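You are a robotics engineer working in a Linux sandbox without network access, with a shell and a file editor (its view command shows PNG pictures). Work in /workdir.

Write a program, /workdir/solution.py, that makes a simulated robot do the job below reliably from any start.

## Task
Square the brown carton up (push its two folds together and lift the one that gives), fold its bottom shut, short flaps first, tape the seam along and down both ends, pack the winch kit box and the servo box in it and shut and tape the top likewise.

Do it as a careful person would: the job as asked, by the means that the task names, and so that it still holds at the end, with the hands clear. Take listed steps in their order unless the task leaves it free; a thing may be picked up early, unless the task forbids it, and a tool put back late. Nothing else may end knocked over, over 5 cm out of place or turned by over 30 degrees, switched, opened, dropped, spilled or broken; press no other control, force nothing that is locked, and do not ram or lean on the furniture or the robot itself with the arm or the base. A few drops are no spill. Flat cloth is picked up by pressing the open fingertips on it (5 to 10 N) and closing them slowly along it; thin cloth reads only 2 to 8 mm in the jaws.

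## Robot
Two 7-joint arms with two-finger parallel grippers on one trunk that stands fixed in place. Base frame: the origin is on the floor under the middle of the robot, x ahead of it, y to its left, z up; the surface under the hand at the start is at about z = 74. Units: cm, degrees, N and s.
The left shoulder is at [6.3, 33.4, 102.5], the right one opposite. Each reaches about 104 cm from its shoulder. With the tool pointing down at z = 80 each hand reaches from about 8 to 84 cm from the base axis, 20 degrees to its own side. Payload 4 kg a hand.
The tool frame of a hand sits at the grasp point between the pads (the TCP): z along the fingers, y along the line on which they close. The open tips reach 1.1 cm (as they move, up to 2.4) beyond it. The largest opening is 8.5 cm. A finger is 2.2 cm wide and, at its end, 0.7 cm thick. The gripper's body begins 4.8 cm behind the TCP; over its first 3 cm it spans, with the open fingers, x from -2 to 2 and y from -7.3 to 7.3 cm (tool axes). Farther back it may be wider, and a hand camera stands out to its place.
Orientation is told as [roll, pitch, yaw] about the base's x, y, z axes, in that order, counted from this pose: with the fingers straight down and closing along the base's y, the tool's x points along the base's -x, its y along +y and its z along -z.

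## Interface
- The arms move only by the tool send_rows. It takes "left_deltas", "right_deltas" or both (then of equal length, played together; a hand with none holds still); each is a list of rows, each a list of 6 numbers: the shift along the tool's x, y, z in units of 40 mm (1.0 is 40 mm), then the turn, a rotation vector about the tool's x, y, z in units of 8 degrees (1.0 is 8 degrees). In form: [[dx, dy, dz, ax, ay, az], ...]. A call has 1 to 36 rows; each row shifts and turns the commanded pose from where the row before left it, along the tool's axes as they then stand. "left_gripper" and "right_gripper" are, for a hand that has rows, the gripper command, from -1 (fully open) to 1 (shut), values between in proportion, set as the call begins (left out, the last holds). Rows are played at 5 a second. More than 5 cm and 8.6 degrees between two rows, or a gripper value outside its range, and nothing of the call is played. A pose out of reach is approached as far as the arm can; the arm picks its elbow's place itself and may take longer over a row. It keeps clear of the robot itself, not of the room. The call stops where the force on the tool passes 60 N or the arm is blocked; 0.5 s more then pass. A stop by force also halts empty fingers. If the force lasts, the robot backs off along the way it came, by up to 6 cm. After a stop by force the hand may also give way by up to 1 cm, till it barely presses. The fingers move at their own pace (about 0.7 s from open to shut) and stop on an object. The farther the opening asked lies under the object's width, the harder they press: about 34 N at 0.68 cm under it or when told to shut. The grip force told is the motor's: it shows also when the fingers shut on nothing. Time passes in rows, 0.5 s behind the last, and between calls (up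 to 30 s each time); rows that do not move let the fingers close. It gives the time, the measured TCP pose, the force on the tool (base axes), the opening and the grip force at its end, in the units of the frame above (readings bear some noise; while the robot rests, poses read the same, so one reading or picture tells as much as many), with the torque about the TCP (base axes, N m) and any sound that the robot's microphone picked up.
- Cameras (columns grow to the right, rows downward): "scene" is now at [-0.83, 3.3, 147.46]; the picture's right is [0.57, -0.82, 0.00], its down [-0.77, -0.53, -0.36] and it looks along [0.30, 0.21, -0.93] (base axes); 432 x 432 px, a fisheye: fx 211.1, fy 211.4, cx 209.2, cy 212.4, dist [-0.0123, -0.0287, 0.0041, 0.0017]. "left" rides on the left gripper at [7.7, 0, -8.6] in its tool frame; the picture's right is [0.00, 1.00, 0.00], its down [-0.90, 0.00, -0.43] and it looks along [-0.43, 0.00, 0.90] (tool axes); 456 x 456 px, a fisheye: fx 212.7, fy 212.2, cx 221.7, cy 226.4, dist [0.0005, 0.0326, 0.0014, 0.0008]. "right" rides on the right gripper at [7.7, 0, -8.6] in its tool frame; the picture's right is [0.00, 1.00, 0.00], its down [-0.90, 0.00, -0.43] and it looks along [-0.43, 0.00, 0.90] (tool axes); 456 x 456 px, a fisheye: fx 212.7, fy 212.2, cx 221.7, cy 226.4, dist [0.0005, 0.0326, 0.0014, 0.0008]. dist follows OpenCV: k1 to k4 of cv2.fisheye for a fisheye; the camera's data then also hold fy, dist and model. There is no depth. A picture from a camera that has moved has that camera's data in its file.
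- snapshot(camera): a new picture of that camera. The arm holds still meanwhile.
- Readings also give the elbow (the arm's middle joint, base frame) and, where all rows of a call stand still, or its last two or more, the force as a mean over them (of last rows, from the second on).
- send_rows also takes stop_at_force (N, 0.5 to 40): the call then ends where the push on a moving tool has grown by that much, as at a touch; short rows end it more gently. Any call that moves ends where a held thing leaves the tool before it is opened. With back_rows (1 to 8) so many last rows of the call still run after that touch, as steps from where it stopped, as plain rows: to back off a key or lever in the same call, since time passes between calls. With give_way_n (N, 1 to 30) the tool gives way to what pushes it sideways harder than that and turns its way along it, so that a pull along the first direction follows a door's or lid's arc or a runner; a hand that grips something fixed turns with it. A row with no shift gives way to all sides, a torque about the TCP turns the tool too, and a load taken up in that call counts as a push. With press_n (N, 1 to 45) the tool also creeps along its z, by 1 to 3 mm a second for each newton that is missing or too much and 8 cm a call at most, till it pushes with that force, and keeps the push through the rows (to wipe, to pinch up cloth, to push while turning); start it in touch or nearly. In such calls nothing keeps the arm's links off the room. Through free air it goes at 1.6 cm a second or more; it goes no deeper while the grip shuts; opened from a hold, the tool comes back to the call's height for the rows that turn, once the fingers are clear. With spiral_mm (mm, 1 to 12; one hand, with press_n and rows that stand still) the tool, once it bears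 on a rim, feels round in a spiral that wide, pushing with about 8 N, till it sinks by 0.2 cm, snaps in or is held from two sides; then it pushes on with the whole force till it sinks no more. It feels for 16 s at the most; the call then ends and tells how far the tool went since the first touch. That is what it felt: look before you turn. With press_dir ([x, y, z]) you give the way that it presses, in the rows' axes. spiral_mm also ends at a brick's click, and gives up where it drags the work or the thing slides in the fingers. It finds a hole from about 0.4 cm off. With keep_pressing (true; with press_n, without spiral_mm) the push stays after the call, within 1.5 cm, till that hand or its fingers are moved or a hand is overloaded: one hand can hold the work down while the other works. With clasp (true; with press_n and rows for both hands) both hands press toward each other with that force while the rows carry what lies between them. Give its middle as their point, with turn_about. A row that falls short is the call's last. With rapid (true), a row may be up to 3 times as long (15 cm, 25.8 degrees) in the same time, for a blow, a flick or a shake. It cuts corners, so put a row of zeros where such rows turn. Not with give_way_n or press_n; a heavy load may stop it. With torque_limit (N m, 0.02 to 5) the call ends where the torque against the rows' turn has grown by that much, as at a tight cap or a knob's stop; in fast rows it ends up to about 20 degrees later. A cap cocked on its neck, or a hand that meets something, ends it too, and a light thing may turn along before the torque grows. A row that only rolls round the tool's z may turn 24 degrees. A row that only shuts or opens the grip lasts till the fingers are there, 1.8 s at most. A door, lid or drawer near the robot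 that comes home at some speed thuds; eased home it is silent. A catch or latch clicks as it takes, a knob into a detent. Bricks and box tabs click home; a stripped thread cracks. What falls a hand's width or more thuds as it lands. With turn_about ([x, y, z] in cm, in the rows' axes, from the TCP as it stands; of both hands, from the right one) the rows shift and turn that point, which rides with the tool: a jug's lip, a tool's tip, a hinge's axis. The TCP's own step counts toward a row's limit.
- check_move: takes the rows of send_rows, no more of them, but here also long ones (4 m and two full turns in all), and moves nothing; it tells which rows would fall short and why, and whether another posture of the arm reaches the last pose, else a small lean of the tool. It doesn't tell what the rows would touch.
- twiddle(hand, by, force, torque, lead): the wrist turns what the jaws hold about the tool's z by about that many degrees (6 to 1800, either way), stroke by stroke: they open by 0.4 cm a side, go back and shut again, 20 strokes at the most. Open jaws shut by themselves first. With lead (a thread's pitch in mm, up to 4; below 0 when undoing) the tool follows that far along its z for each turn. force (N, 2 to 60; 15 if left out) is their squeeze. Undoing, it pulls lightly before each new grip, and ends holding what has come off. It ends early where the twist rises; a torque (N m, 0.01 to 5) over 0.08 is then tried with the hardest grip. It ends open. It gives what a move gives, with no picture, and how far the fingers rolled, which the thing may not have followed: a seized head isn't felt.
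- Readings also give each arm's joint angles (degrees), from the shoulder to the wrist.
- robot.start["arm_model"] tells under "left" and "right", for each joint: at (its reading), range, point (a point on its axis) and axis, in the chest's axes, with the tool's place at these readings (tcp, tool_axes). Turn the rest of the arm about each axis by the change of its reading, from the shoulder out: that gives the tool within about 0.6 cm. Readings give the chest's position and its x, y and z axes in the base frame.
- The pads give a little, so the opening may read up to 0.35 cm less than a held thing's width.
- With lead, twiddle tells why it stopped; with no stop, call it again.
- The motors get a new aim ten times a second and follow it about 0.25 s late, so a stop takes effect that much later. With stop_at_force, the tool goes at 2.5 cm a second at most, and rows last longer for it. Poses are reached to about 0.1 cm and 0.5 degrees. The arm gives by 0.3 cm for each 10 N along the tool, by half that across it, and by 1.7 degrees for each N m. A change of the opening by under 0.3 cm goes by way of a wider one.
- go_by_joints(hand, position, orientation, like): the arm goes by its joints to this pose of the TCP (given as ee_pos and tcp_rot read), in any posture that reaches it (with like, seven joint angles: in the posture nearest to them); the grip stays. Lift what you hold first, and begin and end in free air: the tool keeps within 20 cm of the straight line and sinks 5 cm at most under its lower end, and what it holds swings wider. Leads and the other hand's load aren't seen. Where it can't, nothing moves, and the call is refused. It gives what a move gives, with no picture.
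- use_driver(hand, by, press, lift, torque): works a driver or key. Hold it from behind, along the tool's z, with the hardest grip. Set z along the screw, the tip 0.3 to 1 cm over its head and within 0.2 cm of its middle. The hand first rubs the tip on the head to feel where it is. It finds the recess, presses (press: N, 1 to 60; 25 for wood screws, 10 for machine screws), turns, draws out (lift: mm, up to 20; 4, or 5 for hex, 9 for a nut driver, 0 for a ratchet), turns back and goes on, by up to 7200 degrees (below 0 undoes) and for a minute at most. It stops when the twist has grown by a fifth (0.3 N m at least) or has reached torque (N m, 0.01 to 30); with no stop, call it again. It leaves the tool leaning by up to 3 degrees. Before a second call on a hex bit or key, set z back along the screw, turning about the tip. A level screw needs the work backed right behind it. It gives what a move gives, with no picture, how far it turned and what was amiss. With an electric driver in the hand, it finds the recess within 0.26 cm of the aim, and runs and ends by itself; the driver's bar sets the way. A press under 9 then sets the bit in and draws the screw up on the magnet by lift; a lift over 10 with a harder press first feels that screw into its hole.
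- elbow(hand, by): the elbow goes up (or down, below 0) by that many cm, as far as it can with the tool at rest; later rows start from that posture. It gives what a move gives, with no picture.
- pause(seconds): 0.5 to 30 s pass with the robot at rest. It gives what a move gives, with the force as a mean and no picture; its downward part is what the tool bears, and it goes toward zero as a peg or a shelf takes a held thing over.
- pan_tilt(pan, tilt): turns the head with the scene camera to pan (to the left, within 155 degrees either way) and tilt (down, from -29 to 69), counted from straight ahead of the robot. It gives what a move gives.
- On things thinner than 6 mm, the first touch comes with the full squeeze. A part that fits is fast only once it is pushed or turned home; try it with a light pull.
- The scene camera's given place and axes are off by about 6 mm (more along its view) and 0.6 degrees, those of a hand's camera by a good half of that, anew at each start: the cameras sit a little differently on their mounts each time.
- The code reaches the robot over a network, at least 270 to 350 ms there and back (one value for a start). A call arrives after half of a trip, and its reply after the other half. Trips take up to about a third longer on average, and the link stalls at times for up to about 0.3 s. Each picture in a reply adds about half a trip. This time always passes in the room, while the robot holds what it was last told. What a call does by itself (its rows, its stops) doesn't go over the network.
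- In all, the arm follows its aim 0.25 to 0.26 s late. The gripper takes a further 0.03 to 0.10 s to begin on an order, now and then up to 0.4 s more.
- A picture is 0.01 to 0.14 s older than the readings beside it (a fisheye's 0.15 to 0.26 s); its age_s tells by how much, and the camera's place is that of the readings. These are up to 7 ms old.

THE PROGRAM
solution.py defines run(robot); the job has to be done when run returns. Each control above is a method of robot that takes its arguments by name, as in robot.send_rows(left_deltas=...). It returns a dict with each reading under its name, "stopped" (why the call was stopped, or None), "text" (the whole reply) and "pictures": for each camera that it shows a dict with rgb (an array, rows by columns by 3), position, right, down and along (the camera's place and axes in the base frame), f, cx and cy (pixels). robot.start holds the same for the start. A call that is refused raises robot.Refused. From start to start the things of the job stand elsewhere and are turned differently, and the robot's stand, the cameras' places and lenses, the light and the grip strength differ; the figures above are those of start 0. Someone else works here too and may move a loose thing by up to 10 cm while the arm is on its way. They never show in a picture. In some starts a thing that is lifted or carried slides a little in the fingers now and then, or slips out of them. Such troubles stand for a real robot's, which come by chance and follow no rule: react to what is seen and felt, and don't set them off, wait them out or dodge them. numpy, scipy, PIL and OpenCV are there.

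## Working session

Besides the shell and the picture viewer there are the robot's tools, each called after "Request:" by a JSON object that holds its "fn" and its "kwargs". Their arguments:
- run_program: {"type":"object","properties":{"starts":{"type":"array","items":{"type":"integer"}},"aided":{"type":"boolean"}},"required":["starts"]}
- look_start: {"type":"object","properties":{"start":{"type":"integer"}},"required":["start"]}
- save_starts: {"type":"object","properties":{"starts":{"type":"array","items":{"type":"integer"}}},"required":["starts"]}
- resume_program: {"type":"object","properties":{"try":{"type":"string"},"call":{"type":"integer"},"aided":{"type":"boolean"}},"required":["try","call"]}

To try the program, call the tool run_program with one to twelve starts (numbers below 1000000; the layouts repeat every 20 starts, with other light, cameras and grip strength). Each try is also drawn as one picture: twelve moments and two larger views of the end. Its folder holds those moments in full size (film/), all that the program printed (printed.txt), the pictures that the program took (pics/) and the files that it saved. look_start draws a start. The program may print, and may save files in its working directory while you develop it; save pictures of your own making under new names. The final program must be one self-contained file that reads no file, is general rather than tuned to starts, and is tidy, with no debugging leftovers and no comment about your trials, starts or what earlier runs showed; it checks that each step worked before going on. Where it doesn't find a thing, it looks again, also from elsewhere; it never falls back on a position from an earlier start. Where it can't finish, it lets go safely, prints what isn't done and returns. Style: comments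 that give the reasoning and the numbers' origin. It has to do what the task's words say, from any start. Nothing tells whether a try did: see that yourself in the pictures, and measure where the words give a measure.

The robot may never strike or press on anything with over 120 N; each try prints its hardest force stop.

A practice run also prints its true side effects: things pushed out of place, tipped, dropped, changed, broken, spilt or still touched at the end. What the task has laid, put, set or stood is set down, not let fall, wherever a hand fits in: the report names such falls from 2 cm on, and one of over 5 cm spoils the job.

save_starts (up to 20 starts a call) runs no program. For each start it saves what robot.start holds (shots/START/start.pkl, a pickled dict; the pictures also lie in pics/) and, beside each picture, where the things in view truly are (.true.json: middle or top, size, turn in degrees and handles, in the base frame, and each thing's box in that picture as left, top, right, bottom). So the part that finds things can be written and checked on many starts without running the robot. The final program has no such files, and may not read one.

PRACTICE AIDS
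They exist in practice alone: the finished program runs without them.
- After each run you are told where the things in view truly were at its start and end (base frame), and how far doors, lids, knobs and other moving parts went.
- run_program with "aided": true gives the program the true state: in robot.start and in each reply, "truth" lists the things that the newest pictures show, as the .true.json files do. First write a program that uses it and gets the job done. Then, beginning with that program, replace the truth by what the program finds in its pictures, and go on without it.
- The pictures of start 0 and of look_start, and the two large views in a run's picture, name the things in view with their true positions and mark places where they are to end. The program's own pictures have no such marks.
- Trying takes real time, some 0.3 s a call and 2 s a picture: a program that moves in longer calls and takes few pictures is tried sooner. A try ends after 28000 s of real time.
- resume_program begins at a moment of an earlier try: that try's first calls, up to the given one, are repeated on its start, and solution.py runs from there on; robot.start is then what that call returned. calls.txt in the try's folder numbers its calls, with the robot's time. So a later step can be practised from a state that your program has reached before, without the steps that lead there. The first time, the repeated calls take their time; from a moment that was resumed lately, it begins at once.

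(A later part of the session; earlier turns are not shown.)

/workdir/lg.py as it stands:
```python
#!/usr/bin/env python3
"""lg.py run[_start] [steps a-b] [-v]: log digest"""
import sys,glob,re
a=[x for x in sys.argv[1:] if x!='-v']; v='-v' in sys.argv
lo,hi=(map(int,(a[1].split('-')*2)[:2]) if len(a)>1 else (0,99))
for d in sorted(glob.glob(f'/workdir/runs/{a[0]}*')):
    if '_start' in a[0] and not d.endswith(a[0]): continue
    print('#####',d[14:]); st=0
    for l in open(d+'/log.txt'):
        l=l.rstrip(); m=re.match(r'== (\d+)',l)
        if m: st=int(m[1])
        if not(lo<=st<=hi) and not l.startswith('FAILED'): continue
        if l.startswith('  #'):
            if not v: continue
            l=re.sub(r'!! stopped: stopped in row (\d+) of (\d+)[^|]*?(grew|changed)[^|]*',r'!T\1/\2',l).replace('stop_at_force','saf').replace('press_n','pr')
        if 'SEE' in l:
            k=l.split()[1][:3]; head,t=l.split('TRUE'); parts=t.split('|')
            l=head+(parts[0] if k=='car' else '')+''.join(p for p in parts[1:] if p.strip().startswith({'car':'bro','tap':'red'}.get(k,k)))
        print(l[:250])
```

Request:
{"fn": "run_program", "kwargs": {"starts": [34,26,15,4], "aided": true}}

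```text
start 34: the program ran to its end; ended at 643 s after 258 calls; force stops 0; side effects: tape gun is still touched; picture: runs/059_start34/film.png
truly, at the start (base frame, cm): brown carton middle [43.9, -7.2, 74.2], turned -89.0 degrees; winch kit box middle [36.8, 18.1, 76.2], turned 114.0 degrees; brown carton inside top [39.4, -7.2, 81.8], turned -89.0 degrees; servo box middle [49.4, 14.4, 75.8], turned -34.0 degrees; brown carton back wall middle [44.1, -22.2, 75.1], turned to 178.0 degrees (shut 90.0, open 0.0); brown carton back bottom flap middle [35.2, -22.3, 75.1], turned to 0.0 degrees (shut 90.0, open 0.0); brown carton back top flap middle [53.0, -22.0, 75.1], turned to 0.0 degrees (shut 90.0, open 0.0); brown carton left wall middle [43.8, -3.7, 74.8], turned to 2.0 degrees (shut 90.0, open 0.0); brown carton front bottom flap middle [35.0, -7.3, 74.2], turned to 0.0 degrees (shut 90.0, open 0.0); brown carton left bottom flap middle [35.4, -3.8, 74.8], turned to 0.0 degrees (shut 90.0, open 0.0); brown carton front top flap middle [52.8, -7.0, 74.2], turned to 0.0 degrees (shut 90.0, open 0.0); brown carton left top flap middle [52.3, -3.5, 74.8], turned to 0.0 degrees (shut 90.0, open 0.0); carton leaflet middle [70.9, -12.9, 87.3], turned -84.0 degrees; teal club t-shirt middle [75.1, 28.1, 77.8]; red tape gun middle [46.9, -45.5, 76.9], turned 10.0 degrees
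truly, at the end (base frame, cm): brown carton middle [39.4, -21.5, 86.6], turned 12.0 degrees; winch kit box middle [36.5, 20.0, 76.2], turned 114.0 degrees; brown carton inside top [37.8, -14.0, 91.1], turned 12.0 degrees; servo box middle [49.4, 14.4, 75.8], turned -34.0 degrees; red tape gun middle [15.5, -18.6, 105.4], turned 11.0 degrees; brown carton back bottom flap middle [37.4, -10.1, 91.7], turned to 90.4 degrees (shut 90.0, open 0.0); brown carton right bottom flap middle [45.2, -12.3, 91.2], turned to 92.3 degrees (shut 90.0, open 0.0); brown carton front bottom flap middle [38.6, -17.8, 91.7], turned to 90.4 degrees (shut 90.0, open 0.0); brown carton left bottom flap middle [30.8, -15.6, 91.1], turned to 94.0 degrees (shut 90.0, open 0.0); brown carton back wall middle [36.6, -6.4, 86.6], turned to 91.7 degrees (shut 90.0, open 0.0); brown carton right wall middle [48.9, -11.6, 86.6], turned to 88.3 degrees (shut 90.0, open 0.0); brown carton left wall middle [27.1, -16.3, 86.6], turned to 88.3 degrees (shut 90.0, open 0.0); brown carton back top flap middle [36.6, -6.4, 77.8], turned to 0.5 degrees (shut 90.0, open 0.0); brown carton left top flap middle [27.1, -16.3, 78.2], turned to 0.0 degrees (shut 90.0, open 0.0); carton leaflet middle [70.9, -12.9, 87.3], turned -84.0 degrees
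truly, parts that move: brown carton back wall turns from 90 (shut) to 0 (open) degrees: 178 at the start, 45 to 178 on the way, 91.7 at the end; brown carton back bottom flap turns from 90 (shut) to 0 (open) degrees: 0 at the start, 0 to 90.4 on the way, 90.4 at the end; brown carton back top flap turns from 90 (shut) to 0 (open) degrees: 0 at the start, -1.3 to 1.3 on the way, 0.5 at the end; brown carton left wall turns from 90 (shut) to 0 (open) degrees: 2 at the start, 2 to 135 on the way, 88.3 at the end; brown carton front bottom flap turns from 90 (shut) to 0 (open) degrees: 0 at the start, -0.4 to 90.5 on the way, 90.4 at the end; brown carton left bottom flap turns from 90 (shut) to 0 (open) degrees: 0 at the start, 0 to 172 on the way, 94 at the end; brown carton front top flap turns from 90 (shut) to 0 (open) degrees: 0 at the start, 0 to 1.9 on the way, 1.9 at the end; brown carton left top flap turns from 90 (shut) to 0 (open) degrees: 0 at the start, 0 to 0 on the way, 0 at the end

start 26: the program ran to its end; ended at 599 s after 251 calls; force stops 0; side effects: carton is still touched; picture: runs/059_start26/film.png
truly, at the start (base frame, cm): winch kit box middle [40.1, 3.4, 76.2], turned -172.0 degrees; brown carton inside top [47.7, -12.6, 81.8], turned -110.0 degrees; servo box middle [41.7, 13.4, 75.8], turned 92.0 degrees; brown carton back wall middle [46.8, -28.2, 75.1], turned to 178.0 degrees (shut 90.0, open 0.0); brown carton back top flap middle [55.1, -31.3, 75.1], turned to 0.0 degrees (shut 90.0, open 0.0); brown carton back bottom flap middle [38.4, -25.2, 75.1], turned to 0.0 degrees (shut 90.0, open 0.0); brown carton left wall middle [53.1, -10.8, 74.8], turned to 2.0 degrees (shut 90.0, open 0.0); brown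 carton front top flap middle [60.2, -17.2, 74.2], turned to 0.0 degrees (shut 90.0, open 0.0); brown carton front bottom flap middle [43.5, -11.1, 74.2], turned to 0.0 degrees (shut 90.0, open 0.0); brown carton left top flap middle [61.1, -13.7, 74.8], turned to 0.0 degrees (shut 90.0, open 0.0); brown carton left bottom flap middle [45.1, -8.0, 74.8], turned to 0.0 degrees (shut 90.0, open 0.0); red tape gun middle [47.4, -53.1, 76.9], turned 0.0 degrees; carton leaflet middle [83.2, -34.8, 87.3], turned -97.0 degrees
truly, at the end (base frame, cm): winch kit box middle [52.3, 24.9, 76.2], turned -173.0 degrees; brown carton inside top [16.2, -3.3, 84.1], turned -90.0 degrees; servo box middle [40.6, 18.0, 75.8], turned 92.0 degrees; brown carton back wall middle [24.5, -3.9, 87.1], turned to 92.6 degrees (shut 90.0, open 0.0); brown carton back top flap middle [31.0, -3.9, 81.0], turned to 7.9 degrees (shut 90.0, open 0.0); brown carton back bottom flap middle [18.2, -3.9, 87.5], turned to 89.1 degrees (shut 90.0, open 0.0); brown carton left wall middle [19.6, 7.6, 81.3], turned to 87.4 degrees (shut 90.0, open 0.0); red tape gun middle [51.4, -53.1, 76.9], turned 1.0 degrees; brown carton left top flap middle [26.1, 7.6, 75.8], turned to 0.1 degrees (shut 90.0, open 0.0); brown carton left bottom flap middle [16.1, 3.8, 84.0], turned to 93.7 degrees (shut 90.0, open 0.0); brown carton front bottom flap middle [13.2, -3.3, 81.6], turned to 89.1 degrees (shut 90.0, open 0.0); brown carton right wall middle [19.6, -14.8, 81.3], turned to 87.4 degrees (shut 90.0, open 0.0); brown carton right top flap middle [26.0, -14.8, 75.7], turned to -0.1 degrees (shut 90.0, open 0.0)
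truly, parts that move: brown carton back wall turns from 90 (shut) to 0 (open) degrees: 178 at the start, 45 to 178 on the way, 92.6 at the end; brown carton back top flap turns from 90 (shut) to 0 (open) degrees: 0 at the start, 0 to 19.6 on the way, 7.9 at the end; brown carton back bottom flap turns from 90 (shut) to 0 (open) degrees: 0 at the start, 0 to 90.4 on the way, 89.1 at the end; brown carton left wall turns from 90 (shut) to 0 (open) degrees: 2 at the start, 2 to 135 on the way, 87.4 at the end; brown carton front top flap turns from 90 (shut) to 0 (open) degrees: 0 at the start, -5 to 1.2 on the way, 0.2 at the end; brown carton front bottom flap turns from 90 (shut) to 0 (open) degrees: 0 at the start, 0 to 90.5 on the way, 89.1 at the end; brown carton left top flap turns from 90 (shut) to 0 (open) degrees: 0 at the start, 0 to 0.1 on the way, 0.1 at the end; brown carton left bottom flap turns from 90 (shut) to 0 (open) degrees: 0 at the start, 0 to 172 on the way, 93.7 at the end

start 15: the program ran to its end; ended at 431 s after 194 calls; force stops 0; side effects: carton front top is still touched; tape gun is still touched; picture: runs/059_start15/film.png
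truly, at the start (base frame, cm): winch kit box middle [32.4, -7.8, 76.2], turned 12.0 degrees; brown carton inside top [43.2, -25.2, 81.8], turned -81.0 degrees; servo box middle [48.7, -4.5, 75.8], turned 142.0 degrees; brown carton back wall middle [50.0, -39.3, 75.1], turned to 178.0 degrees (shut 90.0, open 0.0); brown carton back top flap middle [58.8, -37.9, 75.1], turned to 0.0 degrees (shut 90.0, open 0.0); brown carton back bottom flap middle [41.2, -40.7, 75.1], turned to 0.0 degrees (shut 90.0, open 0.0); red tape gun middle [45.6, -65.6, 76.9], turned 5.0 degrees; carton leaflet middle [73.7, -33.7, 87.3], turned -87.0 degrees; brown carton left bottom flap middle [38.7, -22.4, 74.8], turned to 0.0 degrees (shut 90.0, open 0.0); brown carton left wall middle [47.1, -21.0, 74.8], turned to 2.0 degrees (shut 90.0, open 0.0); brown carton front bottom flap middle [38.9, -25.9, 74.2], turned to 0.0 degrees (shut 90.0, open 0.0); brown carton left top flap middle [55.5, -19.7, 74.8], turned to 0.0 degrees (shut 90.0, open 0.0); brown carton front top flap middle [56.4, -23.1, 74.2], turned to 0.0 degrees (shut 90.0, open 0.0); teal club t-shirt middle [75.4, -75.6, 77.5]
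truly, at the end (base frame, cm): brown carton middle [17.0, -1.6, 86.6], turned -66.0 degrees; winch kit box middle [32.3, 20.0, 76.2], turned 12.0 degrees; brown carton inside top [24.0, 1.5, 91.1], turned -66.0 degrees; servo box middle [49.9, 15.9, 75.8], turned 141.0 degrees; red tape gun middle [15.0, -18.1, 101.5], turned 11.0 degrees; brown carton back bottom flap middle [27.7, 2.8, 91.7], turned to 90.2 degrees (shut 90.0, open 0.0); brown carton right bottom flap middle [27.1, -5.4, 91.1], turned to 93.9 degrees (shut 90.0, open 0.0); brown carton front bottom flap middle [20.5, -0.1, 91.7], turned to 90.0 degrees (shut 90.0, open 0.0); brown carton back wall middle [31.2, 4.3, 86.6], turned to 91.3 degrees (shut 90.0, open 0.0); brown carton left bottom flap middle [21.1, 8.1, 91.2], turned to 91.1 degrees (shut 90.0, open 0.0); brown carton right wall middle [28.6, -8.9, 86.6], turned to 88.7 degrees (shut 90.0, open 0.0); brown carton front top flap middle [17.0, -1.6, 77.8], turned to 0.4 degrees (shut 90.0, open 0.0); brown carton back top flap middle [31.1, 4.3, 77.8], turned to 0.8 degrees (shut 90.0, open 0.0)
truly, parts that move: brown carton back wall turns from 90 (shut) to 0 (open) degrees: 178 at the start, 45 to 178 on the way, 91.3 at the end; brown carton back top flap turns from 90 (shut) to 0 (open) degrees: 0 at the start, -0.1 to 5.1 on the way, 0.8 at the end; brown carton back bottom flap turns from 90 (shut) to 0 (open) degrees: 0 at the start, 0 to 90.5 on the way, 90.2 at the end; brown carton left bottom flap turns from 90 (shut) to 0 (open) degrees: 0 at the start, 0 to 168.6 on the way, 91.1 at the end; brown carton left wall turns from 90 (shut) to 0 (open) degrees: 2 at the start, 2 to 135 on the way, 88.7 at the end; brown carton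 front bottom flap turns from 90 (shut) to 0 (open) degrees: 0 at the start, 0 to 90.5 on the way, 90 at the end; brown carton left top flap turns from 90 (shut) to 0 (open) degrees: 0 at the start, 0 to 0 on the way, 0 at the end; brown carton front top flap turns from 90 (shut) to 0 (open) degrees: 0 at the start, -0.9 to 0.9 on the way, 0.4 at the end

start 4: the program ran to its end; ended at 794 s after 322 calls; force stops 0; side effects: carton back bottom is still touched; tape gun is still touched; picture: runs/059_start4/film.png
truly, at the start (base frame, cm): brown carton middle [39.5, -11.0, 74.2], turned -90.0 degrees; winch kit box middle [34.7, 18.0, 76.2], turned -5.0 degrees; brown carton inside top [35.0, -11.0, 81.8], turned -90.0 degrees; servo box middle [46.9, 9.5, 75.8], turned -21.0 degrees; brown carton back top flap middle [48.4, -26.0, 75.1], turned to 0.0 degrees (shut 90.0, open 0.0); teal club t-shirt middle [70.1, 23.2, 77.8]; brown carton back wall middle [39.5, -26.0, 75.1], turned to 178.0 degrees (shut 90.0, open 0.0); carton leaflet middle [67.5, -18.5, 87.3], turned -90.0 degrees; brown carton left top flap middle [48.0, -7.5, 74.8], turned to 0.0 degrees (shut 90.0, open 0.0); brown carton back bottom flap middle [30.6, -26.0, 75.1], turned to 0.0 degrees (shut 90.0, open 0.0); brown carton front top flap middle [48.4, -11.0, 74.2], turned to 0.0 degrees (shut 90.0, open 0.0); brown carton left wall middle [39.5, -7.5, 74.8], turned to 2.0 degrees (shut 90.0, open 0.0); red tape gun middle [40.5, -51.5, 76.9], turned 0.0 degrees; brown carton front bottom flap middle [30.6, -11.0, 74.2], turned to 0.0 degrees (shut 90.0, open 0.0); brown carton left bottom flap middle [31.0, -7.5, 74.8], turned to 0.0 degrees (shut 90.0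, open 0.0)
truly, at the end (base frame, cm): brown carton middle [38.5, -21.4, 86.6], turned 11.0 degrees; winch kit box middle [34.7, 18.0, 76.2], turned -5.0 degrees; brown carton inside top [36.9, -13.9, 91.1], turned 11.0 degrees; servo box middle [47.9, 16.0, 75.8], turned -21.0 degrees; brown carton back bottom flap middle [36.4, -10.1, 91.7], turned to 90.6 degrees (shut 90.0, open 0.0); brown carton back wall middle [35.6, -6.3, 86.6], turned to 90.8 degrees (shut 90.0, open 0.0); red tape gun middle [15.9, -18.5, 104.9], turned 11.0 degrees; brown carton right bottom flap middle [44.3, -12.4, 90.9], turned to 96.6 degrees (shut 90.0, open 0.0); brown carton front bottom flap middle [37.7, -17.7, 91.7], turned to 90.5 degrees (shut 90.0, open 0.0); brown carton left bottom flap middle [29.8, -15.4, 91.1], turned to 93.9 degrees (shut 90.0, open 0.0); brown carton right wall middle [48.0, -11.7, 86.6], turned to 89.2 degrees (shut 90.0, open 0.0); brown carton left wall middle [26.1, -16.1, 86.6], turned to 89.2 degrees (shut 90.0, open 0.0); brown carton back top flap middle [35.6, -6.3, 77.8], turned to -0.8 degrees (shut 90.0, open 0.0); brown carton left top flap middle [26.1, -16.1, 78.1], turned to 0.0 degrees (shut 90.0, open 0.0); carton leaflet middle [67.5, -18.5, 87.3], turned -90.0 degrees
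truly, parts that move: brown carton back top flap turns from 90 (shut) to 0 (open) degrees: 0 at the start, -1.1 to 1.4 on the way, -0.8 at the end; brown carton back wall turns from 90 (shut) to 0 (open) degrees: 178 at the start, 45 to 178 on the way, 90.8 at the end; brown carton left top flap turns from 90 (shut) to 0 (open) degrees: 0 at the start, 0 to 0 on the way, 0 at the end; brown carton back bottom flap turns from 90 (shut) to 0 (open) degrees: 0 at the start, -0.8 to 90.7 on the way, 90.6 at the end; brown carton front top flap turns from 90 (shut) to 0 (open) degrees: 0 at the start, 0 to 2.2 on the way, 1.4 at the end; brown carton left wall turns from 90 (shut) to 0 (open) degrees: 2 at the start, 2 to 135 on the way, 89.2 at the end; brown carton front bottom flap turns from 90 (shut) to 0 (open) degrees: 0 at the start, -1.5 to 90.8 on the way, 90.5 at the end; brown carton left bottom flap turns from 90 (shut) to 0 (open) degrees: 0 at the start, 0 to 167.9 on the way, 93.9 at the end
```

```bash
cd /workdir && ./lg.py 059 | cut -c1-200
```

```text
##### 059_start15
== 0 find the things call 0 t=0
  SEE#6 carton [0] 49.27,-32.10,99.2 f0.93 s0.93 t0.5   backW=178 
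  SEE#6 carton [0] 49.21,-31.90,99.0 f0.94 t0.2   backW=178 
  SEE#6 tape gun [0] 45.79,-65.64,4.6 f0.80 s0.80 t1.4   red [45.6, -65.6, 76.9] y5 t0 
  SEE#6 winch kit box [0] 32.16,-7.71,370.5 f0.48 s0.48 t1.5   win [32.4, -7.8, 76.2] y12 t0 
  SEE#6 servo box [0] 49.05,-4.00,141.5 f0.53 s0.53 t1.4   ser [48.7, -4.5, 75.8] y142 t0
== 1 square the carton up call 6 t=18
  SEE#12 winch kit box [0] 32.55,-7.67,371.4 f0.67 t0.2   win [32.4, -7.8, 76.2] y12 t0 
  SEE#28 servo box [0] 48.92,-4.26,141.2 f0.52 t0.3   ser [48.7, -4.5, 75.8] y142 t0
  SEE#42 carton [0] 48.97,-31.89,99.4 f0.95 t0.2   backW=178 
  SEE#50 carton [0] 39.42,-14.74,91.0 f0.95 t0.4   backW=178 
  SEE#54 carton [0] 39.54,-14.64,91.0 f0.96 t0.3   backW=178  bro [39.3, -7.2, 74.2] y-89 t0 
  SEE#62 carton [0] 38.82,-13.40,89.9 f0.95 t0.3   backW=178  bro [38.7, -6.0, 74.2] y-90 t0 
  SEE#67 carton [0] 38.88,-13.30,90.6 f0.93 t0.2   backW=178  bro [38.7, -6.0, 74.2] y-90 t0 
  SEE#88 carton [90] 38.68,-14.78,90.3 f0.62 f0.54 f0.73 f0.85 f0.90 f0.92 t1.8   backW=96 leftW=84 rightW=84 
== 2 stand the carton up call 88 t=198
  SEE#93 carton [lying] 38.52,-14.91,90.4 f0.93 f0.53 t0.4   backW=96 leftW=84 rightW=84 
  SEE#105 carton [standing] 39.19,-13.55,92.6 f0.51 f0.90 t0.7   backW=96 leftW=84 rightW=84  bro [31.5, -13.0, 86.6] y-90 t90 
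== 3 fold the bottom's short flaps call 105 t=240
  SEE#109 carton [standing] 39.10,-13.81,92.1 f0.88 t0.3   backW=96 leftW=84 rightW=84  bro [31.5, -13.0, 86.6] y-90 t90 
  SEE#118 carton [95] 39.17,-13.42,90.2 f0.82 f0.90 t0.4   backW=92 leftB=92 leftW=88 rightB=95 rightW=88  bro [31.5, -13.1, 86.6] y-92 t90 
== 4 turn the seam toward the robot call 118 t=264
  SEE#122 carton [standing] 39.46,-13.61,88.4 f0.88 t0.3   backW=92 leftB=92 leftW=88 rightB=95 rightW=88  bro [31.5, -13.1, 86.6] y-92 t90 
  SEE#132 carton [standing] 38.55,-13.98,12.0 f0.93 t0.2   backW=93 leftB=92 leftW=87 rightB=94 rightW=87  bro [39.9, -21.7, 86.6] y12 t90 
== 5 fold the bottom's long flaps call 132 t=290
  SEE#136 carton [standing] 38.67,-13.96,11.2 f0.93 t0.2   backW=93 leftB=92 leftW=87 rightB=94  bro [39.9, -21.7, 86.6] y12 t90 
  SEE#144 carton [45] 38.47,-13.18,11.7 f0.81 f0.94 t0.4   backB=45 backW=93 frontB=46 leftB=92 leftW=87 rightB=94 rightW=87  bro [39.8, -20.9, 86.6] y11 t90 
== 6 tape the bottom call 144 t=310
  SEE#147 tape gun [0] 45.96,-65.41,4.3 f0.81 t0.2   red [45.6, -65.6, 76.9] y5 t0 
  SEE#158 carton [45] 38.56,-13.23,12.5 f0.92 f0.94 t0.3   backB=45 backW=93 frontB=46 leftB=92 leftW=87 rightB=94 rightW=87  bro [39.8, -20.9, 86.6] y11 t90 
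  SEE#164 carton [90] 39.05,-13.40,10.4 f0.93 f0.94 t0.5   backB=45 backW=93 frontB=46 leftB=92 leftW=87 rightB=94  bro [39.8, -20.9, 86.6] y11 t90 
PRINT Trouble: the right hand fell 4 cm short.
PRINT Trouble: the right hand fell 41 cm short.
PRINT Trouble: the right hand fell 41 cm short.
PRINT Trouble: the right hand fell 41 cm short.
FAILED tape the bottom
backB=90 backW=91 frontB=90 leftB=91 leftW=89 rightB=94 rightW=89 | bro [17.0, -1.6, 86.6] y-66 t90 | red [15.0, -18.1, 101.5] y11 t90 | win [32.3, 20.0, 76.2] y12 t0 | ser [49.9, 15.9, 75.8] y141 t0
##### 059_start26
== 0 find the things call 0 t=0
  SEE#7 carton [0] 49.51,-21.14,69.8 f0.93 s0.93 t0.8   backW=178 
  SEE#7 carton [0] 49.27,-20.98,70.6 f0.94 t0.2   backW=178 
  SEE#7 tape gun [0] 47.28,-53.19,360.1 f0.83 s0.83 t1.4   red [47.4, -53.1, 76.9] y0 t0 
  SEE#7 winch kit box [0] 39.85,3.91,187.2 f0.54 s0.54 t1.4   win [40.1, 3.4, 76.2] y-172 t0 
  SEE#7 servo box [0] 41.64,13.80,90.5 f0.58 s0.58 t1.6   ser [41.7, 13.4, 75.8] y92 t0
== 1 square the carton up call 7 t=28
  SEE#12 winch kit box [0] 40.15,3.61,187.2 f0.53 t0.2   win [40.1, 3.4, 76.2] y-172 t0 
  SEE#28 servo box [0] 41.67,13.59,91.5 f0.67 t0.2   ser [41.7, 13.4, 75.8] y92 t0
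PRINT Trouble: the load slipped out of the hand.
  SEE#39 carton [0] 49.13,-21.12,70.3 f0.93 t0.2   backW=178  bro [51.9, -14.1, 74.2] y-110 t0 
  SEE#44 servo box [0] 41.82,13.04,91.7 f0.52 t0.2   ser [41.6, 13.1, 75.8] y91 t0
  SEE#58 carton [0] 49.21,-21.18,70.1 f0.95 t0.2   backW=178 
  SEE#66 carton [0] 42.88,-12.97,90.5 f0.96 t0.3   backW=178 
  SEE#71 carton [0] 42.94,-12.82,91.1 f0.93 t0.4   backW=178  bro [43.0, -5.5, 74.2] y-90 t0 
  SEE#92 carton [90] 42.89,-14.42,89.6 f0.64 f0.65 f0.73 f0.85 f0.90 f0.92 t1.7   backW=96 leftW=84 rightW=84  bro [43.2, -14.1, 74.2] y-89 t0 
== 2 stand the carton up call 92 t=213
  SEE#98 carton [lying] 42.99,-14.80,90.9 f0.94 f0.52 t0.5   backW=96 leftW=84 rightW=84 
  SEE#111 carton [standing] 42.73,-13.98,93.0 f0.56 f0.89 t0.6   backW=99 leftW=81 rightW=81  bro [35.3, -13.1, 86.6] y-89 t90 
== 3 fold the bottom's short flaps call 111 t=261
  SEE#116 carton [standing] 42.76,-14.15,92.0 f0.87 t0.2   backW=99 leftW=81 rightW=81  bro [35.3, -13.1, 86.6] y-89 t90 
  SEE#125 carton [95] 42.80,-14.08,90.5 f0.83 f0.91 t0.5   backW=91 leftB=94 leftW=89 rightB=91 rightW=89  bro [35.4, -14.1, 86.6] y-90 t90 
== 4 turn the seam toward the robot call 125 t=291
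  SEE#129 carton [standing] 43.04,-14.20,90.6 f0.89 t0.2   backW=91 leftB=94 leftW=89 rightB=91 rightW=89  bro [35.4, -14.1, 86.6] y-90 t90 
  SEE#139 carton [standing] 42.14,-13.73,10.7 f0.93 t0.2   backW=93 leftB=94 leftW=87 rightB=91 rightW=87  bro [43.8, -21.5, 86.6] y12 t90 
== 5 fold the bottom's long flaps call 139 t=318
  SEE#143 carton [standing] 42.19,-13.80,11.2 f0.92 t0.2   backW=93 leftB=94 leftW=87 rightB=91  bro [43.8, -21.5, 86.6] y12 t90 
  SEE#151 carton [45] 42.17,-12.79,12.1 f0.80 f0.93 t0.5   backB=46 backW=92 frontB=45 leftB=94 leftW=88 rightB=91 rightW=88  bro [44.0, -20.4, 86.6] y13 t90 
== 6 tape the bottom call 151 t=338
  SEE#154 tape gun [0] 47.50,-53.20,360.1 f0.83 t0.2   red [47.4, -53.1, 76.9] y0 t0 
  SEE#164 carton [45] 42.40,-12.89,13.3 f0.92 f0.95 t0.3   backB=46 backW=92 frontB=45 leftB=94 leftW=88 rightB=91 rightW=88  bro [44.0, -20.4, 86.6] y13 t90 
  SEE#170 carton [90] 42.80,-12.94,11.8 f0.89 f0.92 t0.5   backB=46 backW=92 frontB=45 leftB=94 leftW=88 rightB=91  bro [44.0, -20.4, 86.6] y13 t90 
  SEE#215 carton [90] 20.52,-3.82,50.5 f0.72 f0.76 t0.8   backB=90 backT=8 backW=93 frontB=90 leftB=94 leftW=87 rightW=87 
PRINT Trouble: the strip of tape is not whole.
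  SEE#222 carton [90] 21.03,-2.94,59.6 f0.70 f0.72 t0.5   backB=90 backT=8 backW=93 frontB=90 leftB=94 leftW=87 rightW=87 
  SEE#227 carton [90] 21.43,-2.99,-21.7 f0.47 f0.59 f0.59 s0.59 f0.64 s0.64 t1.9   backB=90 backT=8 backW=93 frontB=90 leftB=94 leftW=87 rightB=91 rightW=87  bro [14.5, -3.3, 75.5] y-90 t41 
PRINT Trouble: the carton has been moved.
  SEE#235 carton [90] 20.37,-3.02,1.0 f0.74 f0.79 t0.5   backB=90 backT=8 backW=93 leftB=94 leftW=87 
  SEE#240 carton [90] 19.84,-2.06,94.6 f0.42 f0.54 f0.59 s0.59 f0.64 s0.64 t2.2   backB=89 backT=8 backW=93 frontB=89 leftB=94 leftW=87 rightB=91 rightW=87  bro [14.6, -3.3, 75.4] y-90 t41 
PRINT Trouble: the carton has been moved.
  SEE#248 carton [90] 20.82,-2.67,-91.2 f0.70 f0.74 t0.4   backB=89 backT=8 backW=93 frontB=89 leftB=94 leftW=87 rightW=87 
PRINT Trouble: the right hand cannot reach [ 34.  -3. 102.].
FAILED tape the bottom
backB=89 backT=8 backW=93 frontB=89 leftB=94 leftW=87 rightB=91 rightW=87 | bro [14.6, -3.3, 75.4] y-90 t40 | red [51.4, -53.1, 76.9] y1 t0 | win [52.3, 24.9, 76.2] y-173 t0 | ser [40.6, 18.0, 75.8] y
##### 059_start34
== 0 find the things call 0 t=0
  SEE#7 carton [0] 43.90,-14.45,91.5 f0.92 s0.92 t0.7   backW=178  bro [43.9, -7.2, 74.2] y-89 t0 
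  SEE#7 carton [0] 44.04,-14.34,91.1 f0.92 t0.2   backW=178  bro [43.9, -7.2, 74.2] y-89 t0 
  SEE#7 tape gun [0] 47.19,-45.33,10.5 f0.80 s0.80 t1.5   red [46.9, -45.5, 76.9] y10 t0 
  SEE#7 winch kit box [0] 37.05,18.54,112.4 f0.43 s0.43 t1.6   win [36.8, 18.1, 76.2] y114 t0 
  SEE#7 servo box [0] 49.34,14.53,326.7 f0.57 s0.57 t1.3   ser [49.4, 14.4, 75.8] y-34 t0
== 1 square the carton up call 7 t=29
  SEE#12 carton [0] 44.05,-14.66,91.1 f0.94 t0.2   backW=178 
  SEE#20 carton [0] 38.48,-12.62,90.7 f0.94 t0.3   backW=178 
  SEE#25 carton [0] 38.56,-12.50,90.7 f0.92 t0.2   backW=178  bro [38.4, -5.1, 74.2] y-90 t0 
  SEE#49 carton [90] 38.39,-14.08,91.2 f0.61 f0.69 f0.71 f0.82 f0.87 f0.93 t1.8   backW=93 leftW=87 rightW=87 
== 2 stand the carton up call 49 t=132
  SEE#54 carton [lying] 38.35,-14.34,91.2 f0.95 f0.58 t0.5   backW=93 leftW=87 rightW=87 
  SEE#66 carton [standing] 38.58,-13.63,90.7 f0.51 f0.89 t0.7   backW=94 leftW=86 rightW=86  bro [30.9, -13.4, 86.6] y-90 t90 
== 3 fold the bottom's short flaps call 66 t=177
  SEE#71 carton [standing] 38.56,-13.78,90.8 f0.89 t0.3   backW=94 leftW=86 rightW=86  bro [30.9, -13.4, 86.6] y-90 t90 
  SEE#80 carton [95] 38.47,-13.53,89.9 f0.80 f0.89 t0.4   backW=92 leftB=94 leftW=88 rightB=92 rightW=88  bro [30.8, -13.5, 86.6] y-90 t90 
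== 4 turn the seam toward the robot call 80 t=206
  SEE#84 carton [standing] 38.76,-13.75,90.9 f0.89 t0.3   backW=92 leftB=94 leftW=88 rightB=92 rightW=88  bro [30.8, -13.5, 86.6] y-90 t90 
  SEE#94 carton [standing] 37.93,-13.85,11.5 f0.92 t0.3   backW=93 leftB=94 leftW=87 rightB=92 rightW=87  bro [39.4, -21.6, 86.6] y12 t90 
== 5 fold the bottom's long flaps call 94 t=234
  SEE#98 carton [standing] 37.82,-13.92,11.2 f0.91 t0.2   backW=93 leftB=94 leftW=87 rightB=92  bro [39.4, -21.6, 86.6] y12 t90 
  SEE#106 carton [45] 37.87,-13.59,11.8 f0.80 f0.92 t0.5   backB=45 backW=93 frontB=46 leftB=94 leftW=87 rightB=92 rightW=87  bro [39.3, -21.4, 86.6] y12 t90 
== 6 tape the bottom call 106 t=254
  SEE#110 tape gun [0] 46.93,-45.17,10.0 f0.82 t0.2   red [46.9, -45.5, 76.9] y10 t0 
  SEE#120 carton [45] 38.19,-13.93,13.3 f0.92 f0.95 t0.3   backB=45 backW=93 frontB=46 leftB=94 leftW=87 rightB=92 rightW=87  bro [39.3, -21.4, 86.6] y12 t90 
  SEE#126 carton [90] 38.24,-13.87,11.7 f0.93 f0.94 t0.5   backB=45 backW=93 frontB=46 leftB=94 leftW=87 rightB=92  bro [39.3, -21.4, 86.6] y12 t90 
PRINT Trouble: the right hand fell 8 cm short.
  SEE#159 carton [90] 37.93,-13.74,12.5 f0.69 f0.91 t0.4   backB=90 backW=92 frontB=90 leftB=94 leftW=88 rightW=88  bro [39.4, -21.4, 86.6] y12 t90 
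  SEE#162 tape gun [0] 46.81,-44.85,10.9 f0.82 t0.2   red [46.8, -45.2, 76.9] y10 t0 
  SEE#172 carton [90] 37.91,-14.06,12.4 f0.72 f0.93 t0.3   backB=90 backW=92 frontB=90 leftB=94 leftW=88 rightW=88  bro [39.4, -21.4, 86.6] y12 t90 
  SEE#178 carton [90] 38.03,-13.98,12.1 f0.87 f0.94 t0.4   backB=90 backW=92 frontB=90 leftB=94 leftW=88 rightB=92 rightW=88  bro [39.4, -21.4, 86.6] y12 t90 
PRINT Trouble: the right hand fell 9 cm short.
  SEE#213 carton [90] 37.83,-13.78,10.6 f0.76 f0.93 t0.4   backB=90 backW=92 frontB=90 leftB=94 leftW=88 rightB=92 rightW=88  bro [39.4, -21.6, 86.6] y12 t90 
  SEE#216 tape gun [0] 46.70,-45.07,10.2 f0.80 t0.2   red [46.7, -45.3, 76.9] y10 t0 
  SEE#226 carton [90] 38.02,-13.99,10.9 f0.79 f0.92 t0.3   backB=90 backW=92 frontB=90 leftB=94 leftW=88 rightB=92 rightW=88  bro [39.4, -21.6, 86.6] y12 t90 
  SEE#232 carton [90] 38.14,-14.00,11.7 f0.86 f0.94 t0.5   backB=90 backW=92 frontB=90 leftB=94 leftW=88 rightB=92 rightW=88  bro [39.4, -21.6, 86.6] y12 t90 
PRINT Trouble: the right hand fell 7 cm short.
PRINT Trouble: the right hand fell 38 cm short.
FAILED tape the bottom
backB=90 backW=92 frontB=90 leftB=94 leftW=88 rightB=92 rightW=88 | bro [39.4, -21.5, 86.6] y12 t90 | red [15.5, -18.6, 105.4] y11 t90 | win [36.5, 20.0, 76.2] y114 t0 | ser [49.4, 14.4, 75.8] y-34 t0
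##### 059_start4
== 0 find the things call 0 t=0
  SEE#7 carton [0] 39.18,-18.44,90.1 f0.91 s0.91 t0.6   backW=178  bro [39.5, -11.0, 74.2] y-90 t0 
  SEE#7 carton [0] 39.42,-18.31,90.3 f0.93 t0.3   backW=178  bro [39.5, -11.0, 74.2] y-90 t0 
  SEE#7 tape gun [0] 40.45,-51.40,360.4 f0.82 s0.82 t1.6   red [40.5, -51.5, 76.9] y0 t0 
  SEE#7 winch kit box [0] 34.70,18.24,353.9 f0.40 s0.40 t1.7   win [34.7, 18.0, 76.2] y-5 t0 
  SEE#7 servo box [0] 46.75,9.53,337.6 f0.59 s0.59 t1.5   ser [46.9, 9.5, 75.8] y-21 t0
== 1 square the carton up call 7 t=29
  SEE#12 servo box [0] 46.82,9.41,338.9 f0.58 t0.2   ser [46.9, 9.5, 75.8] y-21 t0
  SEE#26 carton [0] 39.47,-18.49,89.8 f0.95 t0.2   backW=178 
  SEE#34 carton [0] 37.41,-13.43,90.6 f0.95 t0.2   backW=178  bro [37.4, -5.9, 74.2] y-89 t0 
  SEE#39 carton [0] 37.42,-13.37,91.0 f0.93 t0.2   backW=178  bro [37.4, -5.9, 74.2] y-89 t0 
  SEE#63 carton [90] 37.36,-14.92,90.1 f0.58 f0.67 f0.70 f0.83 f0.89 f0.93 t1.9   backW=95 leftW=85 rightW=85 
== 2 stand the carton up call 63 t=160
  SEE#69 carton [lying] 37.50,-15.20,90.0 f0.95 f0.54 t0.5   backW=95 leftW=85 rightW=85 
  SEE#80 carton [standing] 37.39,-13.70,91.2 f0.54 f0.90 t0.4   backW=96 leftW=84 rightW=84  bro [29.8, -13.3, 86.6] y-89 t90 
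== 3 fold the bottom's short flaps call 80 t=208
  SEE#84 carton [standing] 37.39,-13.70,91.2 f0.89 t0.2   backW=96 leftW=84 rightW=84  bro [29.8, -13.3, 86.6] y-89 t90 
  SEE#93 carton [95] 37.16,-13.39,89.6 f0.79 f0.91 t0.5   backW=93 leftB=100 leftW=87 rightB=100 rightW=87  bro [29.6, -13.1, 86.6] y-91 t90 
== 4 turn the seam toward the robot call 93 t=233
  SEE#97 carton [standing] 37.13,-13.60,89.3 f0.91 t0.3   backW=93 leftB=100 leftW=87 rightB=100 rightW=87  bro [29.6, -13.1, 86.6] y-91 t90 
  SEE#108 carton [standing] 37.04,-13.71,10.8 f0.93 t0.3   backW=93 leftB=98 leftW=87 rightB=98 rightW=87  bro [38.5, -21.6, 86.6] y12 t90 
== 5 fold the bottom's long flaps call 108 t=263
  SEE#112 carton [standing] 37.09,-13.81,11.0 f0.91 t0.2   backW=93 leftB=98 leftW=87 rightB=98  bro [38.5, -21.6, 86.6] y12 t90 
  SEE#120 carton [45] 37.04,-13.39,10.5 f0.78 f0.92 t0.4   backB=45 backW=93 frontB=46 leftB=97 leftW=87 rightB=97 rightW=87  bro [38.5, -21.2, 86.6] y11 t90 
== 6 tape the bottom call 120 t=284
  SEE#123 tape gun [0] 40.48,-51.55,360.2 f0.81 t0.2   red [40.5, -51.5, 76.9] y0 t0 
  SEE#133 carton [45] 37.42,-13.59,12.3 f0.93 f0.95 t0.3   backB=45 backW=93 frontB=46 leftB=97 leftW=87 rightB=97 rightW=87  bro [38.5, -21.2, 86.6] y11 t90 
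  SEE#139 carton [90] 37.78,-13.77,10.4 f0.91 f0.92 t0.4   backB=45 backW=93 frontB=46 leftB=97 leftW=87 rightB=97  bro [38.5, -21.2, 86.6] y11 t90 
PRINT Trouble: the right hand fell 9 cm short.
  SEE#173 carton [90] 37.29,-13.61,10.8 f0.71 f0.93 t0.4   backB=91 backW=91 frontB=91 leftB=97 leftW=89 rightW=89  bro [38.5, -21.1, 86.6] y11 t90 
  SEE#176 tape gun [0] 40.41,-51.63,360.7 f0.80 t0.2   red [40.3, -51.6, 76.9] y0 t0 
  SEE#186 carton [90] 37.31,-13.86,10.9 f0.73 f0.94 t0.3   backB=91 backW=91 frontB=91 leftB=97 leftW=89 rightW=89  bro [38.5, -21.1, 86.6] y11 t90 
  SEE#192 carton [90] 37.29,-13.91,11.3 f0.89 f0.94 t0.4   backB=91 backW=91 frontB=91 leftB=97 leftW=89 rightB=97 rightW=89  bro [38.5, -21.1, 86.6] y11 t90 
PRINT Trouble: the right hand fell 10 cm short.
  SEE#226 carton [90] 36.89,-13.27,10.2 f0.76 f0.94 t0.4   backB=91 backW=91 frontB=91 leftB=95 leftW=89 rightB=97 rightW=89  bro [38.5, -21.2, 86.6] y11 t90 
  SEE#229 tape gun [0] 40.41,-51.55,360.7 f0.79 t0.2   red [40.4, -51.5, 76.9] y0 t0 
  SEE#239 carton [90] 37.09,-13.34,10.1 f0.77 f0.92 t0.4   backB=91 backW=91 frontB=91 leftB=95 leftW=89 rightB=97 rightW=89  bro [38.5, -21.2, 86.6] y11 t90 
  SEE#245 carton [90] 37.30,-13.80,11.0 f0.87 f0.93 t0.4   backB=91 backW=91 frontB=91 leftB=95 leftW=89 rightB=97 rightW=89  bro [38.5, -21.2, 86.6] y11 t90 
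PRINT Trouble: the right hand fell 9 cm short.
  SEE#279 carton [90] 36.87,-13.51,11.4 f0.75 f0.94 t0.5   backB=91 backW=91 frontB=90 leftB=94 leftW=89 rightB=97 rightW=89  bro [38.5, -21.3, 86.6] y11 t90 
  SEE#282 tape gun [0] 41.66,-51.53,360.9 f0.80 t0.2   red [41.7, -51.5, 76.9] y0 t0 
  SEE#292 carton [90] 37.09,-13.72,12.2 f0.76 f0.94 t0.3   backB=91 backW=91 frontB=90 leftB=94 leftW=89 rightB=97 rightW=89  bro [38.5, -21.3, 86.6] y11 t90 
  SEE#298 carton [90] 37.32,-13.90,10.3 f0.88 f0.94 t0.5   backB=91 backW=91 frontB=90 leftB=94 leftW=89 rightB=97 rightW=89  bro [38.5, -21.3, 86.6] y11 t90 
PRINT Trouble: the right hand fell 10 cm short.
FAILED tape the bottom
backB=91 backW=91 frontB=90 leftB=94 leftW=89 rightB=97 rightW=89 | bro [38.5, -21.4, 86.6] y11 t90 | red [15.9, -18.5, 104.9] y11 t89 | win [34.7, 18.0, 76.2] y-5 t0 | ser [47.9, 16.0, 75.8] y-21 t0
```

```bash
cd /workdir && ./lg.py 059_start34 6 -v | head -60 | cut -c1-260
```

```text
##### 059_start34
== 6 tape the bottom call 106 t=254
  #107 262s go_b0  R[42.6,-47.9,93.5] F[-0.6,0.3,-0.3] g0.01 q[-51,41,-58,92,36,83,-4]
  #108 264s send1  R[42.5,-47.9,93.5] F[0.2,0.0,0.3] g5.52 q[-52,41,-58,92,35,83,-4]
  #109 look backB=45 backW=93 frontB=46 leftB=94 leftW=87 rightB=92 rightW=87 | bro [39.3, -21.4, 86.6] y12 t90
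  SEE#110 tape gun [0] 46.93,-45.17,10.0 f0.82 t0.2   red [46.9, -45.5, 76.9] y10 t0 
  #111 267s send3  R[42.1,-47.6,82.3] F[0.0,0.2,-0.7] g5.52 q[-38,57,-47,87,41,87,-10]
  #112 270s send10 saf=5 R[42.6,-47.9,77.6] F[0.1,-0.5,-0.7] g5.52 q[-37,61,-44,87,43,82,-11]
  #113 272s send1  R[42.6,-47.9,77.7] F[-0.3,0.1,-0.5] g2.17 q[-37,61,-44,87,43,82,-11]
  #115 279s send32  R[40.7,-38.8,85.5] F[-0.1,0.7,-4.4] g2.17 q[-81,92,-65,90,3,77,-3]
  #117 283s send12  R[41.7,-38.8,115.9] F[-1.0,0.3,-3.7] g2.17 q[-88,78,-81,102,-33,73,-24]
  #119 look backB=45 backW=93 frontB=46 leftB=94 leftW=87 rightB=92 rightW=87 | bro [39.3, -21.4, 86.6] y12 t90
  SEE#120 carton [45] 38.19,-13.93,13.3 f0.92 f0.95 t0.3   backB=45 backW=93 frontB=46 leftB=94 leftW=87 rightB=92 rightW=87  bro [39.3, -21.4, 86.6] y12 t90 
  #121 290s send20  R[54.6,-10.6,120.5] F[-0.5,0.7,-3.2] g2.17 q[-35,79,-76,80,-50,74,-60]
  #122 296s go_b0  L[28.2,1.8,105.4] F[-0.5,-0.3,-0.4] g0.0 q[-48,0,-106,108,11,54,-32]
  #123 297s send1  L[28.3,1.8,105.4] F[0.1,0.2,0.7] g8.04 q[-48,0,-106,108,11,54,-32]
  #124 look backB=45 backW=93 frontB=46 leftB=94 leftW=87 rightB=92 rightW=87 | bro [39.3, -21.4, 86.6] y12 t90
  SEE#126 carton [90] 38.24,-13.87,11.7 f0.93 f0.94 t0.5   backB=45 backW=93 frontB=46 leftB=94 leftW=87 rightB=92  bro [39.3, -21.4, 86.6] y12 t90 
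  #127 302s send7  L[32.3,-15.7,99.5] F[-0.1,0.2,0.7] g8.04 q[-82,-33,-126,87,-24,55,-10]
  #128 306s send16 saf=14 L[32.5,-15.9,94.0] F[-0.4,-1.2,8.9] g8.2 q[-83,-36,-129,92,-27,46,-8]
  #129 308s send4 pr=14 keep_pressing=True L[32.5,-15.9,93.6] F[0.0,-0.7,9.8] g8.22 q[-84,-36,-130,93,-27,45,-8]
  #130 311s send9  R[54.0,-10.6,105.7] F[-0.3,0.6,-4.6] g2.17 q[-34,92,-68,79,-42,78,-51]
  #131 314s send14 saf=2.5 R[52.2,-11.2,105.8] F[0.1,0.8,-4.7] g2.17 q[-36,92,-68,83,-42,77,-49] !! stopped in row 10 (right hand): the force on the tool changed by as much as was asked; the commanded pose now lies on the row's line, as far along as 
  #132 318s send14 pr=7 R[51.3,-11.4,105.7] F[4.0,1.0,-5.5] g2.32 q[-37,92,-67,85,-41,77,-48]
  #133 321s send14 pr=7 R[50.8,-11.7,110.7] F[5.6,0.2,-3.7] g2.39 q[-38,87,-70,88,-45,75,-50] !! heard: rip, rip
  #134 323s send6  R[50.7,-11.6,113.5] F[-0.3,0.2,-4.2] g2.18 q[-39,84,-71,89,-48,74,-52] !! heard: rip
  #135 325s send5  R[49.6,-11.9,113.5] F[0.2,0.2,-3.6] g2.18 q[-39,84,-71,89,-46,75,-49]
  #136 327s send14 saf=2.5 R[49.6,-11.9,112.3] F[-0.1,0.4,-2.6] g2.18 q[-39,85,-70,89,-45,75,-48] !! stopped in row 7 (right hand): the force on the tool changed by as much as was asked; the commanded pose now lies on the row's line, as far along as 
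  #137 331s send14 pr=8 R[49.5,-11.9,112.3] F[0.6,0.2,3.7] g2.18 q[-38,85,-70,89,-45,75,-48]
  #138 334s send11 pr=8 R[43.3,-13.2,112.3] F[0.2,0.6,4.4] g2.18 q[-45,84,-70,102,-46,71,-42] !! heard: rip, rip
  #139 335s send1  L[32.6,-15.8,93.0] F[0.7,-1.1,9.3] g8.78 q[-84,-37,-130,93,-28,45,-8]
  #140 337s send4  L[32.5,-15.8,97.6] F[0.0,0.0,-0.9] g8.53 q[-82,-34,-126,89,-25,52,-10]
  #141 341s send15  L[36.8,-8.4,94.8] F[-0.1,-0.2,0.4] g7.04 q[-116,-22,-147,115,-65,37,92]
  #142 344s send7 pr=14 keep_pressing=True L[36.9,-8.5,93.7] F[-0.9,0.0,14.5] g7.2 q[-117,-23,-148,116,-71,37,98]
  #143 346s send6 pr=8 R[43.3,-13.2,112.3] F[0.1,-0.5,4.9] g2.18 q[-45,84,-70,102,-46,71,-42]
  #144 352s send29 pr=8 R[26.9,-17.1,112.3] F[1.4,0.3,4.2] g2.18 q[-61,82,-66,130,-42,66,-28] !! heard: rip, rip, rip, rip
  #145 354s send2  R[27.0,-17.1,112.8] F[0.2,-0.6,-3.9] g2.18 q[-61,81,-67,130,-43,66,-28]
  #146 357s send20  R[11.4,-20.9,105.2] F[-0.2,-0.3,-3.8] g2.18 q[-69,88,-70,138,-11,66,-3] !! right hand out of reach, approached as far as the arm can: row 14 (row 14: the arm would meet the robot's body; short by 1.3 cm and 3.0 degrees)
PRINT Trouble: the right hand fell 8 cm short.
  #147 359s send5  L[36.6,-7.6,94.5] F[0.5,1.2,2.0] g6.96 q[-115,-22,-145,117,-68,38,96] !! stopped in row 3 (left hand): the held thing left the tool; the commanded pose is now the measured one
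  #148 361s send5  L[36.4,-6.3,105.0] F[0.7,-0.1,0.2] g6.96 q[-108,-11,-137,107,-46,47,72]
  #149 366s send22  R[41.8,-38.8,116.8] F[-0.3,-0.2,-4.7] g2.18 q[-88,74,-78,102,-37,75,-22] !! heard: snap
  #150 369s send12  R[40.6,-38.7,89.5] F[-0.1,-0.2,-4.9] g2.18 q[-80,86,-64,92,-3,78,-2]
  #151 372s send8 saf=4 R[40.7,-38.8,85.4] F[0.3,-0.4,-3.9] g2.18 q[-80,90,-62,90,0,77,0]
  #152 379s send33  R[42.3,-47.7,77.7] F[-1.4,1.8,5.3] g2.18 q[-36,60,-41,87,41,81,-9]
  #153 381s send1  R[42.3,-47.7,77.7] F[-0.3,0.6,0.0] g5.46 q[-36,60,-41,88,41,81,-9]
  #154 383s send7  R[42.1,-47.6,95.8] F[0.3,-0.6,-0.3] g5.46 q[-38,44,-47,79,32,100,-2]
  #155 385s pan_
  #156 390s send23  L[31.0,10.0,107.9] F[0.6,0.8,0.2] g6.96 q[-109,7,-118,118,-38,64,-83] R[31.0,-38.0,107.7] F[0.2,0.1,-0.3] g5.46 q[-73,11,-33,104,-24,93,-46]
  #157 look backB=90 backW=92 frontB=90 leftB=94 leftW=88 rightB=92 | bro [39.4, -21.4, 86.6] y12 t90
  SEE#159 carton [90] 37.93,-13.74,12.5 f0.69 f0.91 t0.4   backB=90 backW=92 frontB=90 leftB=94 leftW=88 rightW=88  bro [39.4, -21.4, 86.6] y12 t90 
  #160 398s send14  R[42.2,-47.6,93.6] F[0.1,0.5,-0.1] g5.46 q[-47,36,-49,93,29,80,1]
  #161 look backB=90 backW=92 frontB=90 leftB=94 leftW=88 rightW=88 | bro [39.4, -21.4, 86.6] y12 t90
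  SEE#162 tape gun [0] 46.81,-44.85,10.9 f0.82 t0.2   red [46.8, -45.2, 76.9] y10 t0 
  #163 402s send3  R[42.0,-47.6,82.4] F[-0.2,0.1,-0.5] g5.46 q[-35,54,-40,88,37,83,-6]
  #164 405s send10 saf=5 R[42.5,-47.5,77.5] F[-0.1,-0.7,0.1] g5.46 q[-34,59,-37,88,38,78,-7]
  #165 407s send1  R[42.5,-47.4,77.5] F[-0.1,-1.3,0.0] g2.21 q[-33,59,-37,88,39,78,-7]
  #167 414s send32  R[40.8,-38.8,85.5] F[-0.2,0.2,-5.0] g2.21 q[-78,87,-57,90,-4,78,5]
  #169 418s send12  R[41.8,-38.9,116.0] F[0.0,-0.1,-3.4] g2.21 q[-87,72,-74,102,-39,78,-18]
  #171 look backB=90 backW=92 frontB=90 leftB=94 leftW=88 rightW=88 | bro [39.4, -21.4, 86.6] y12 t90
```

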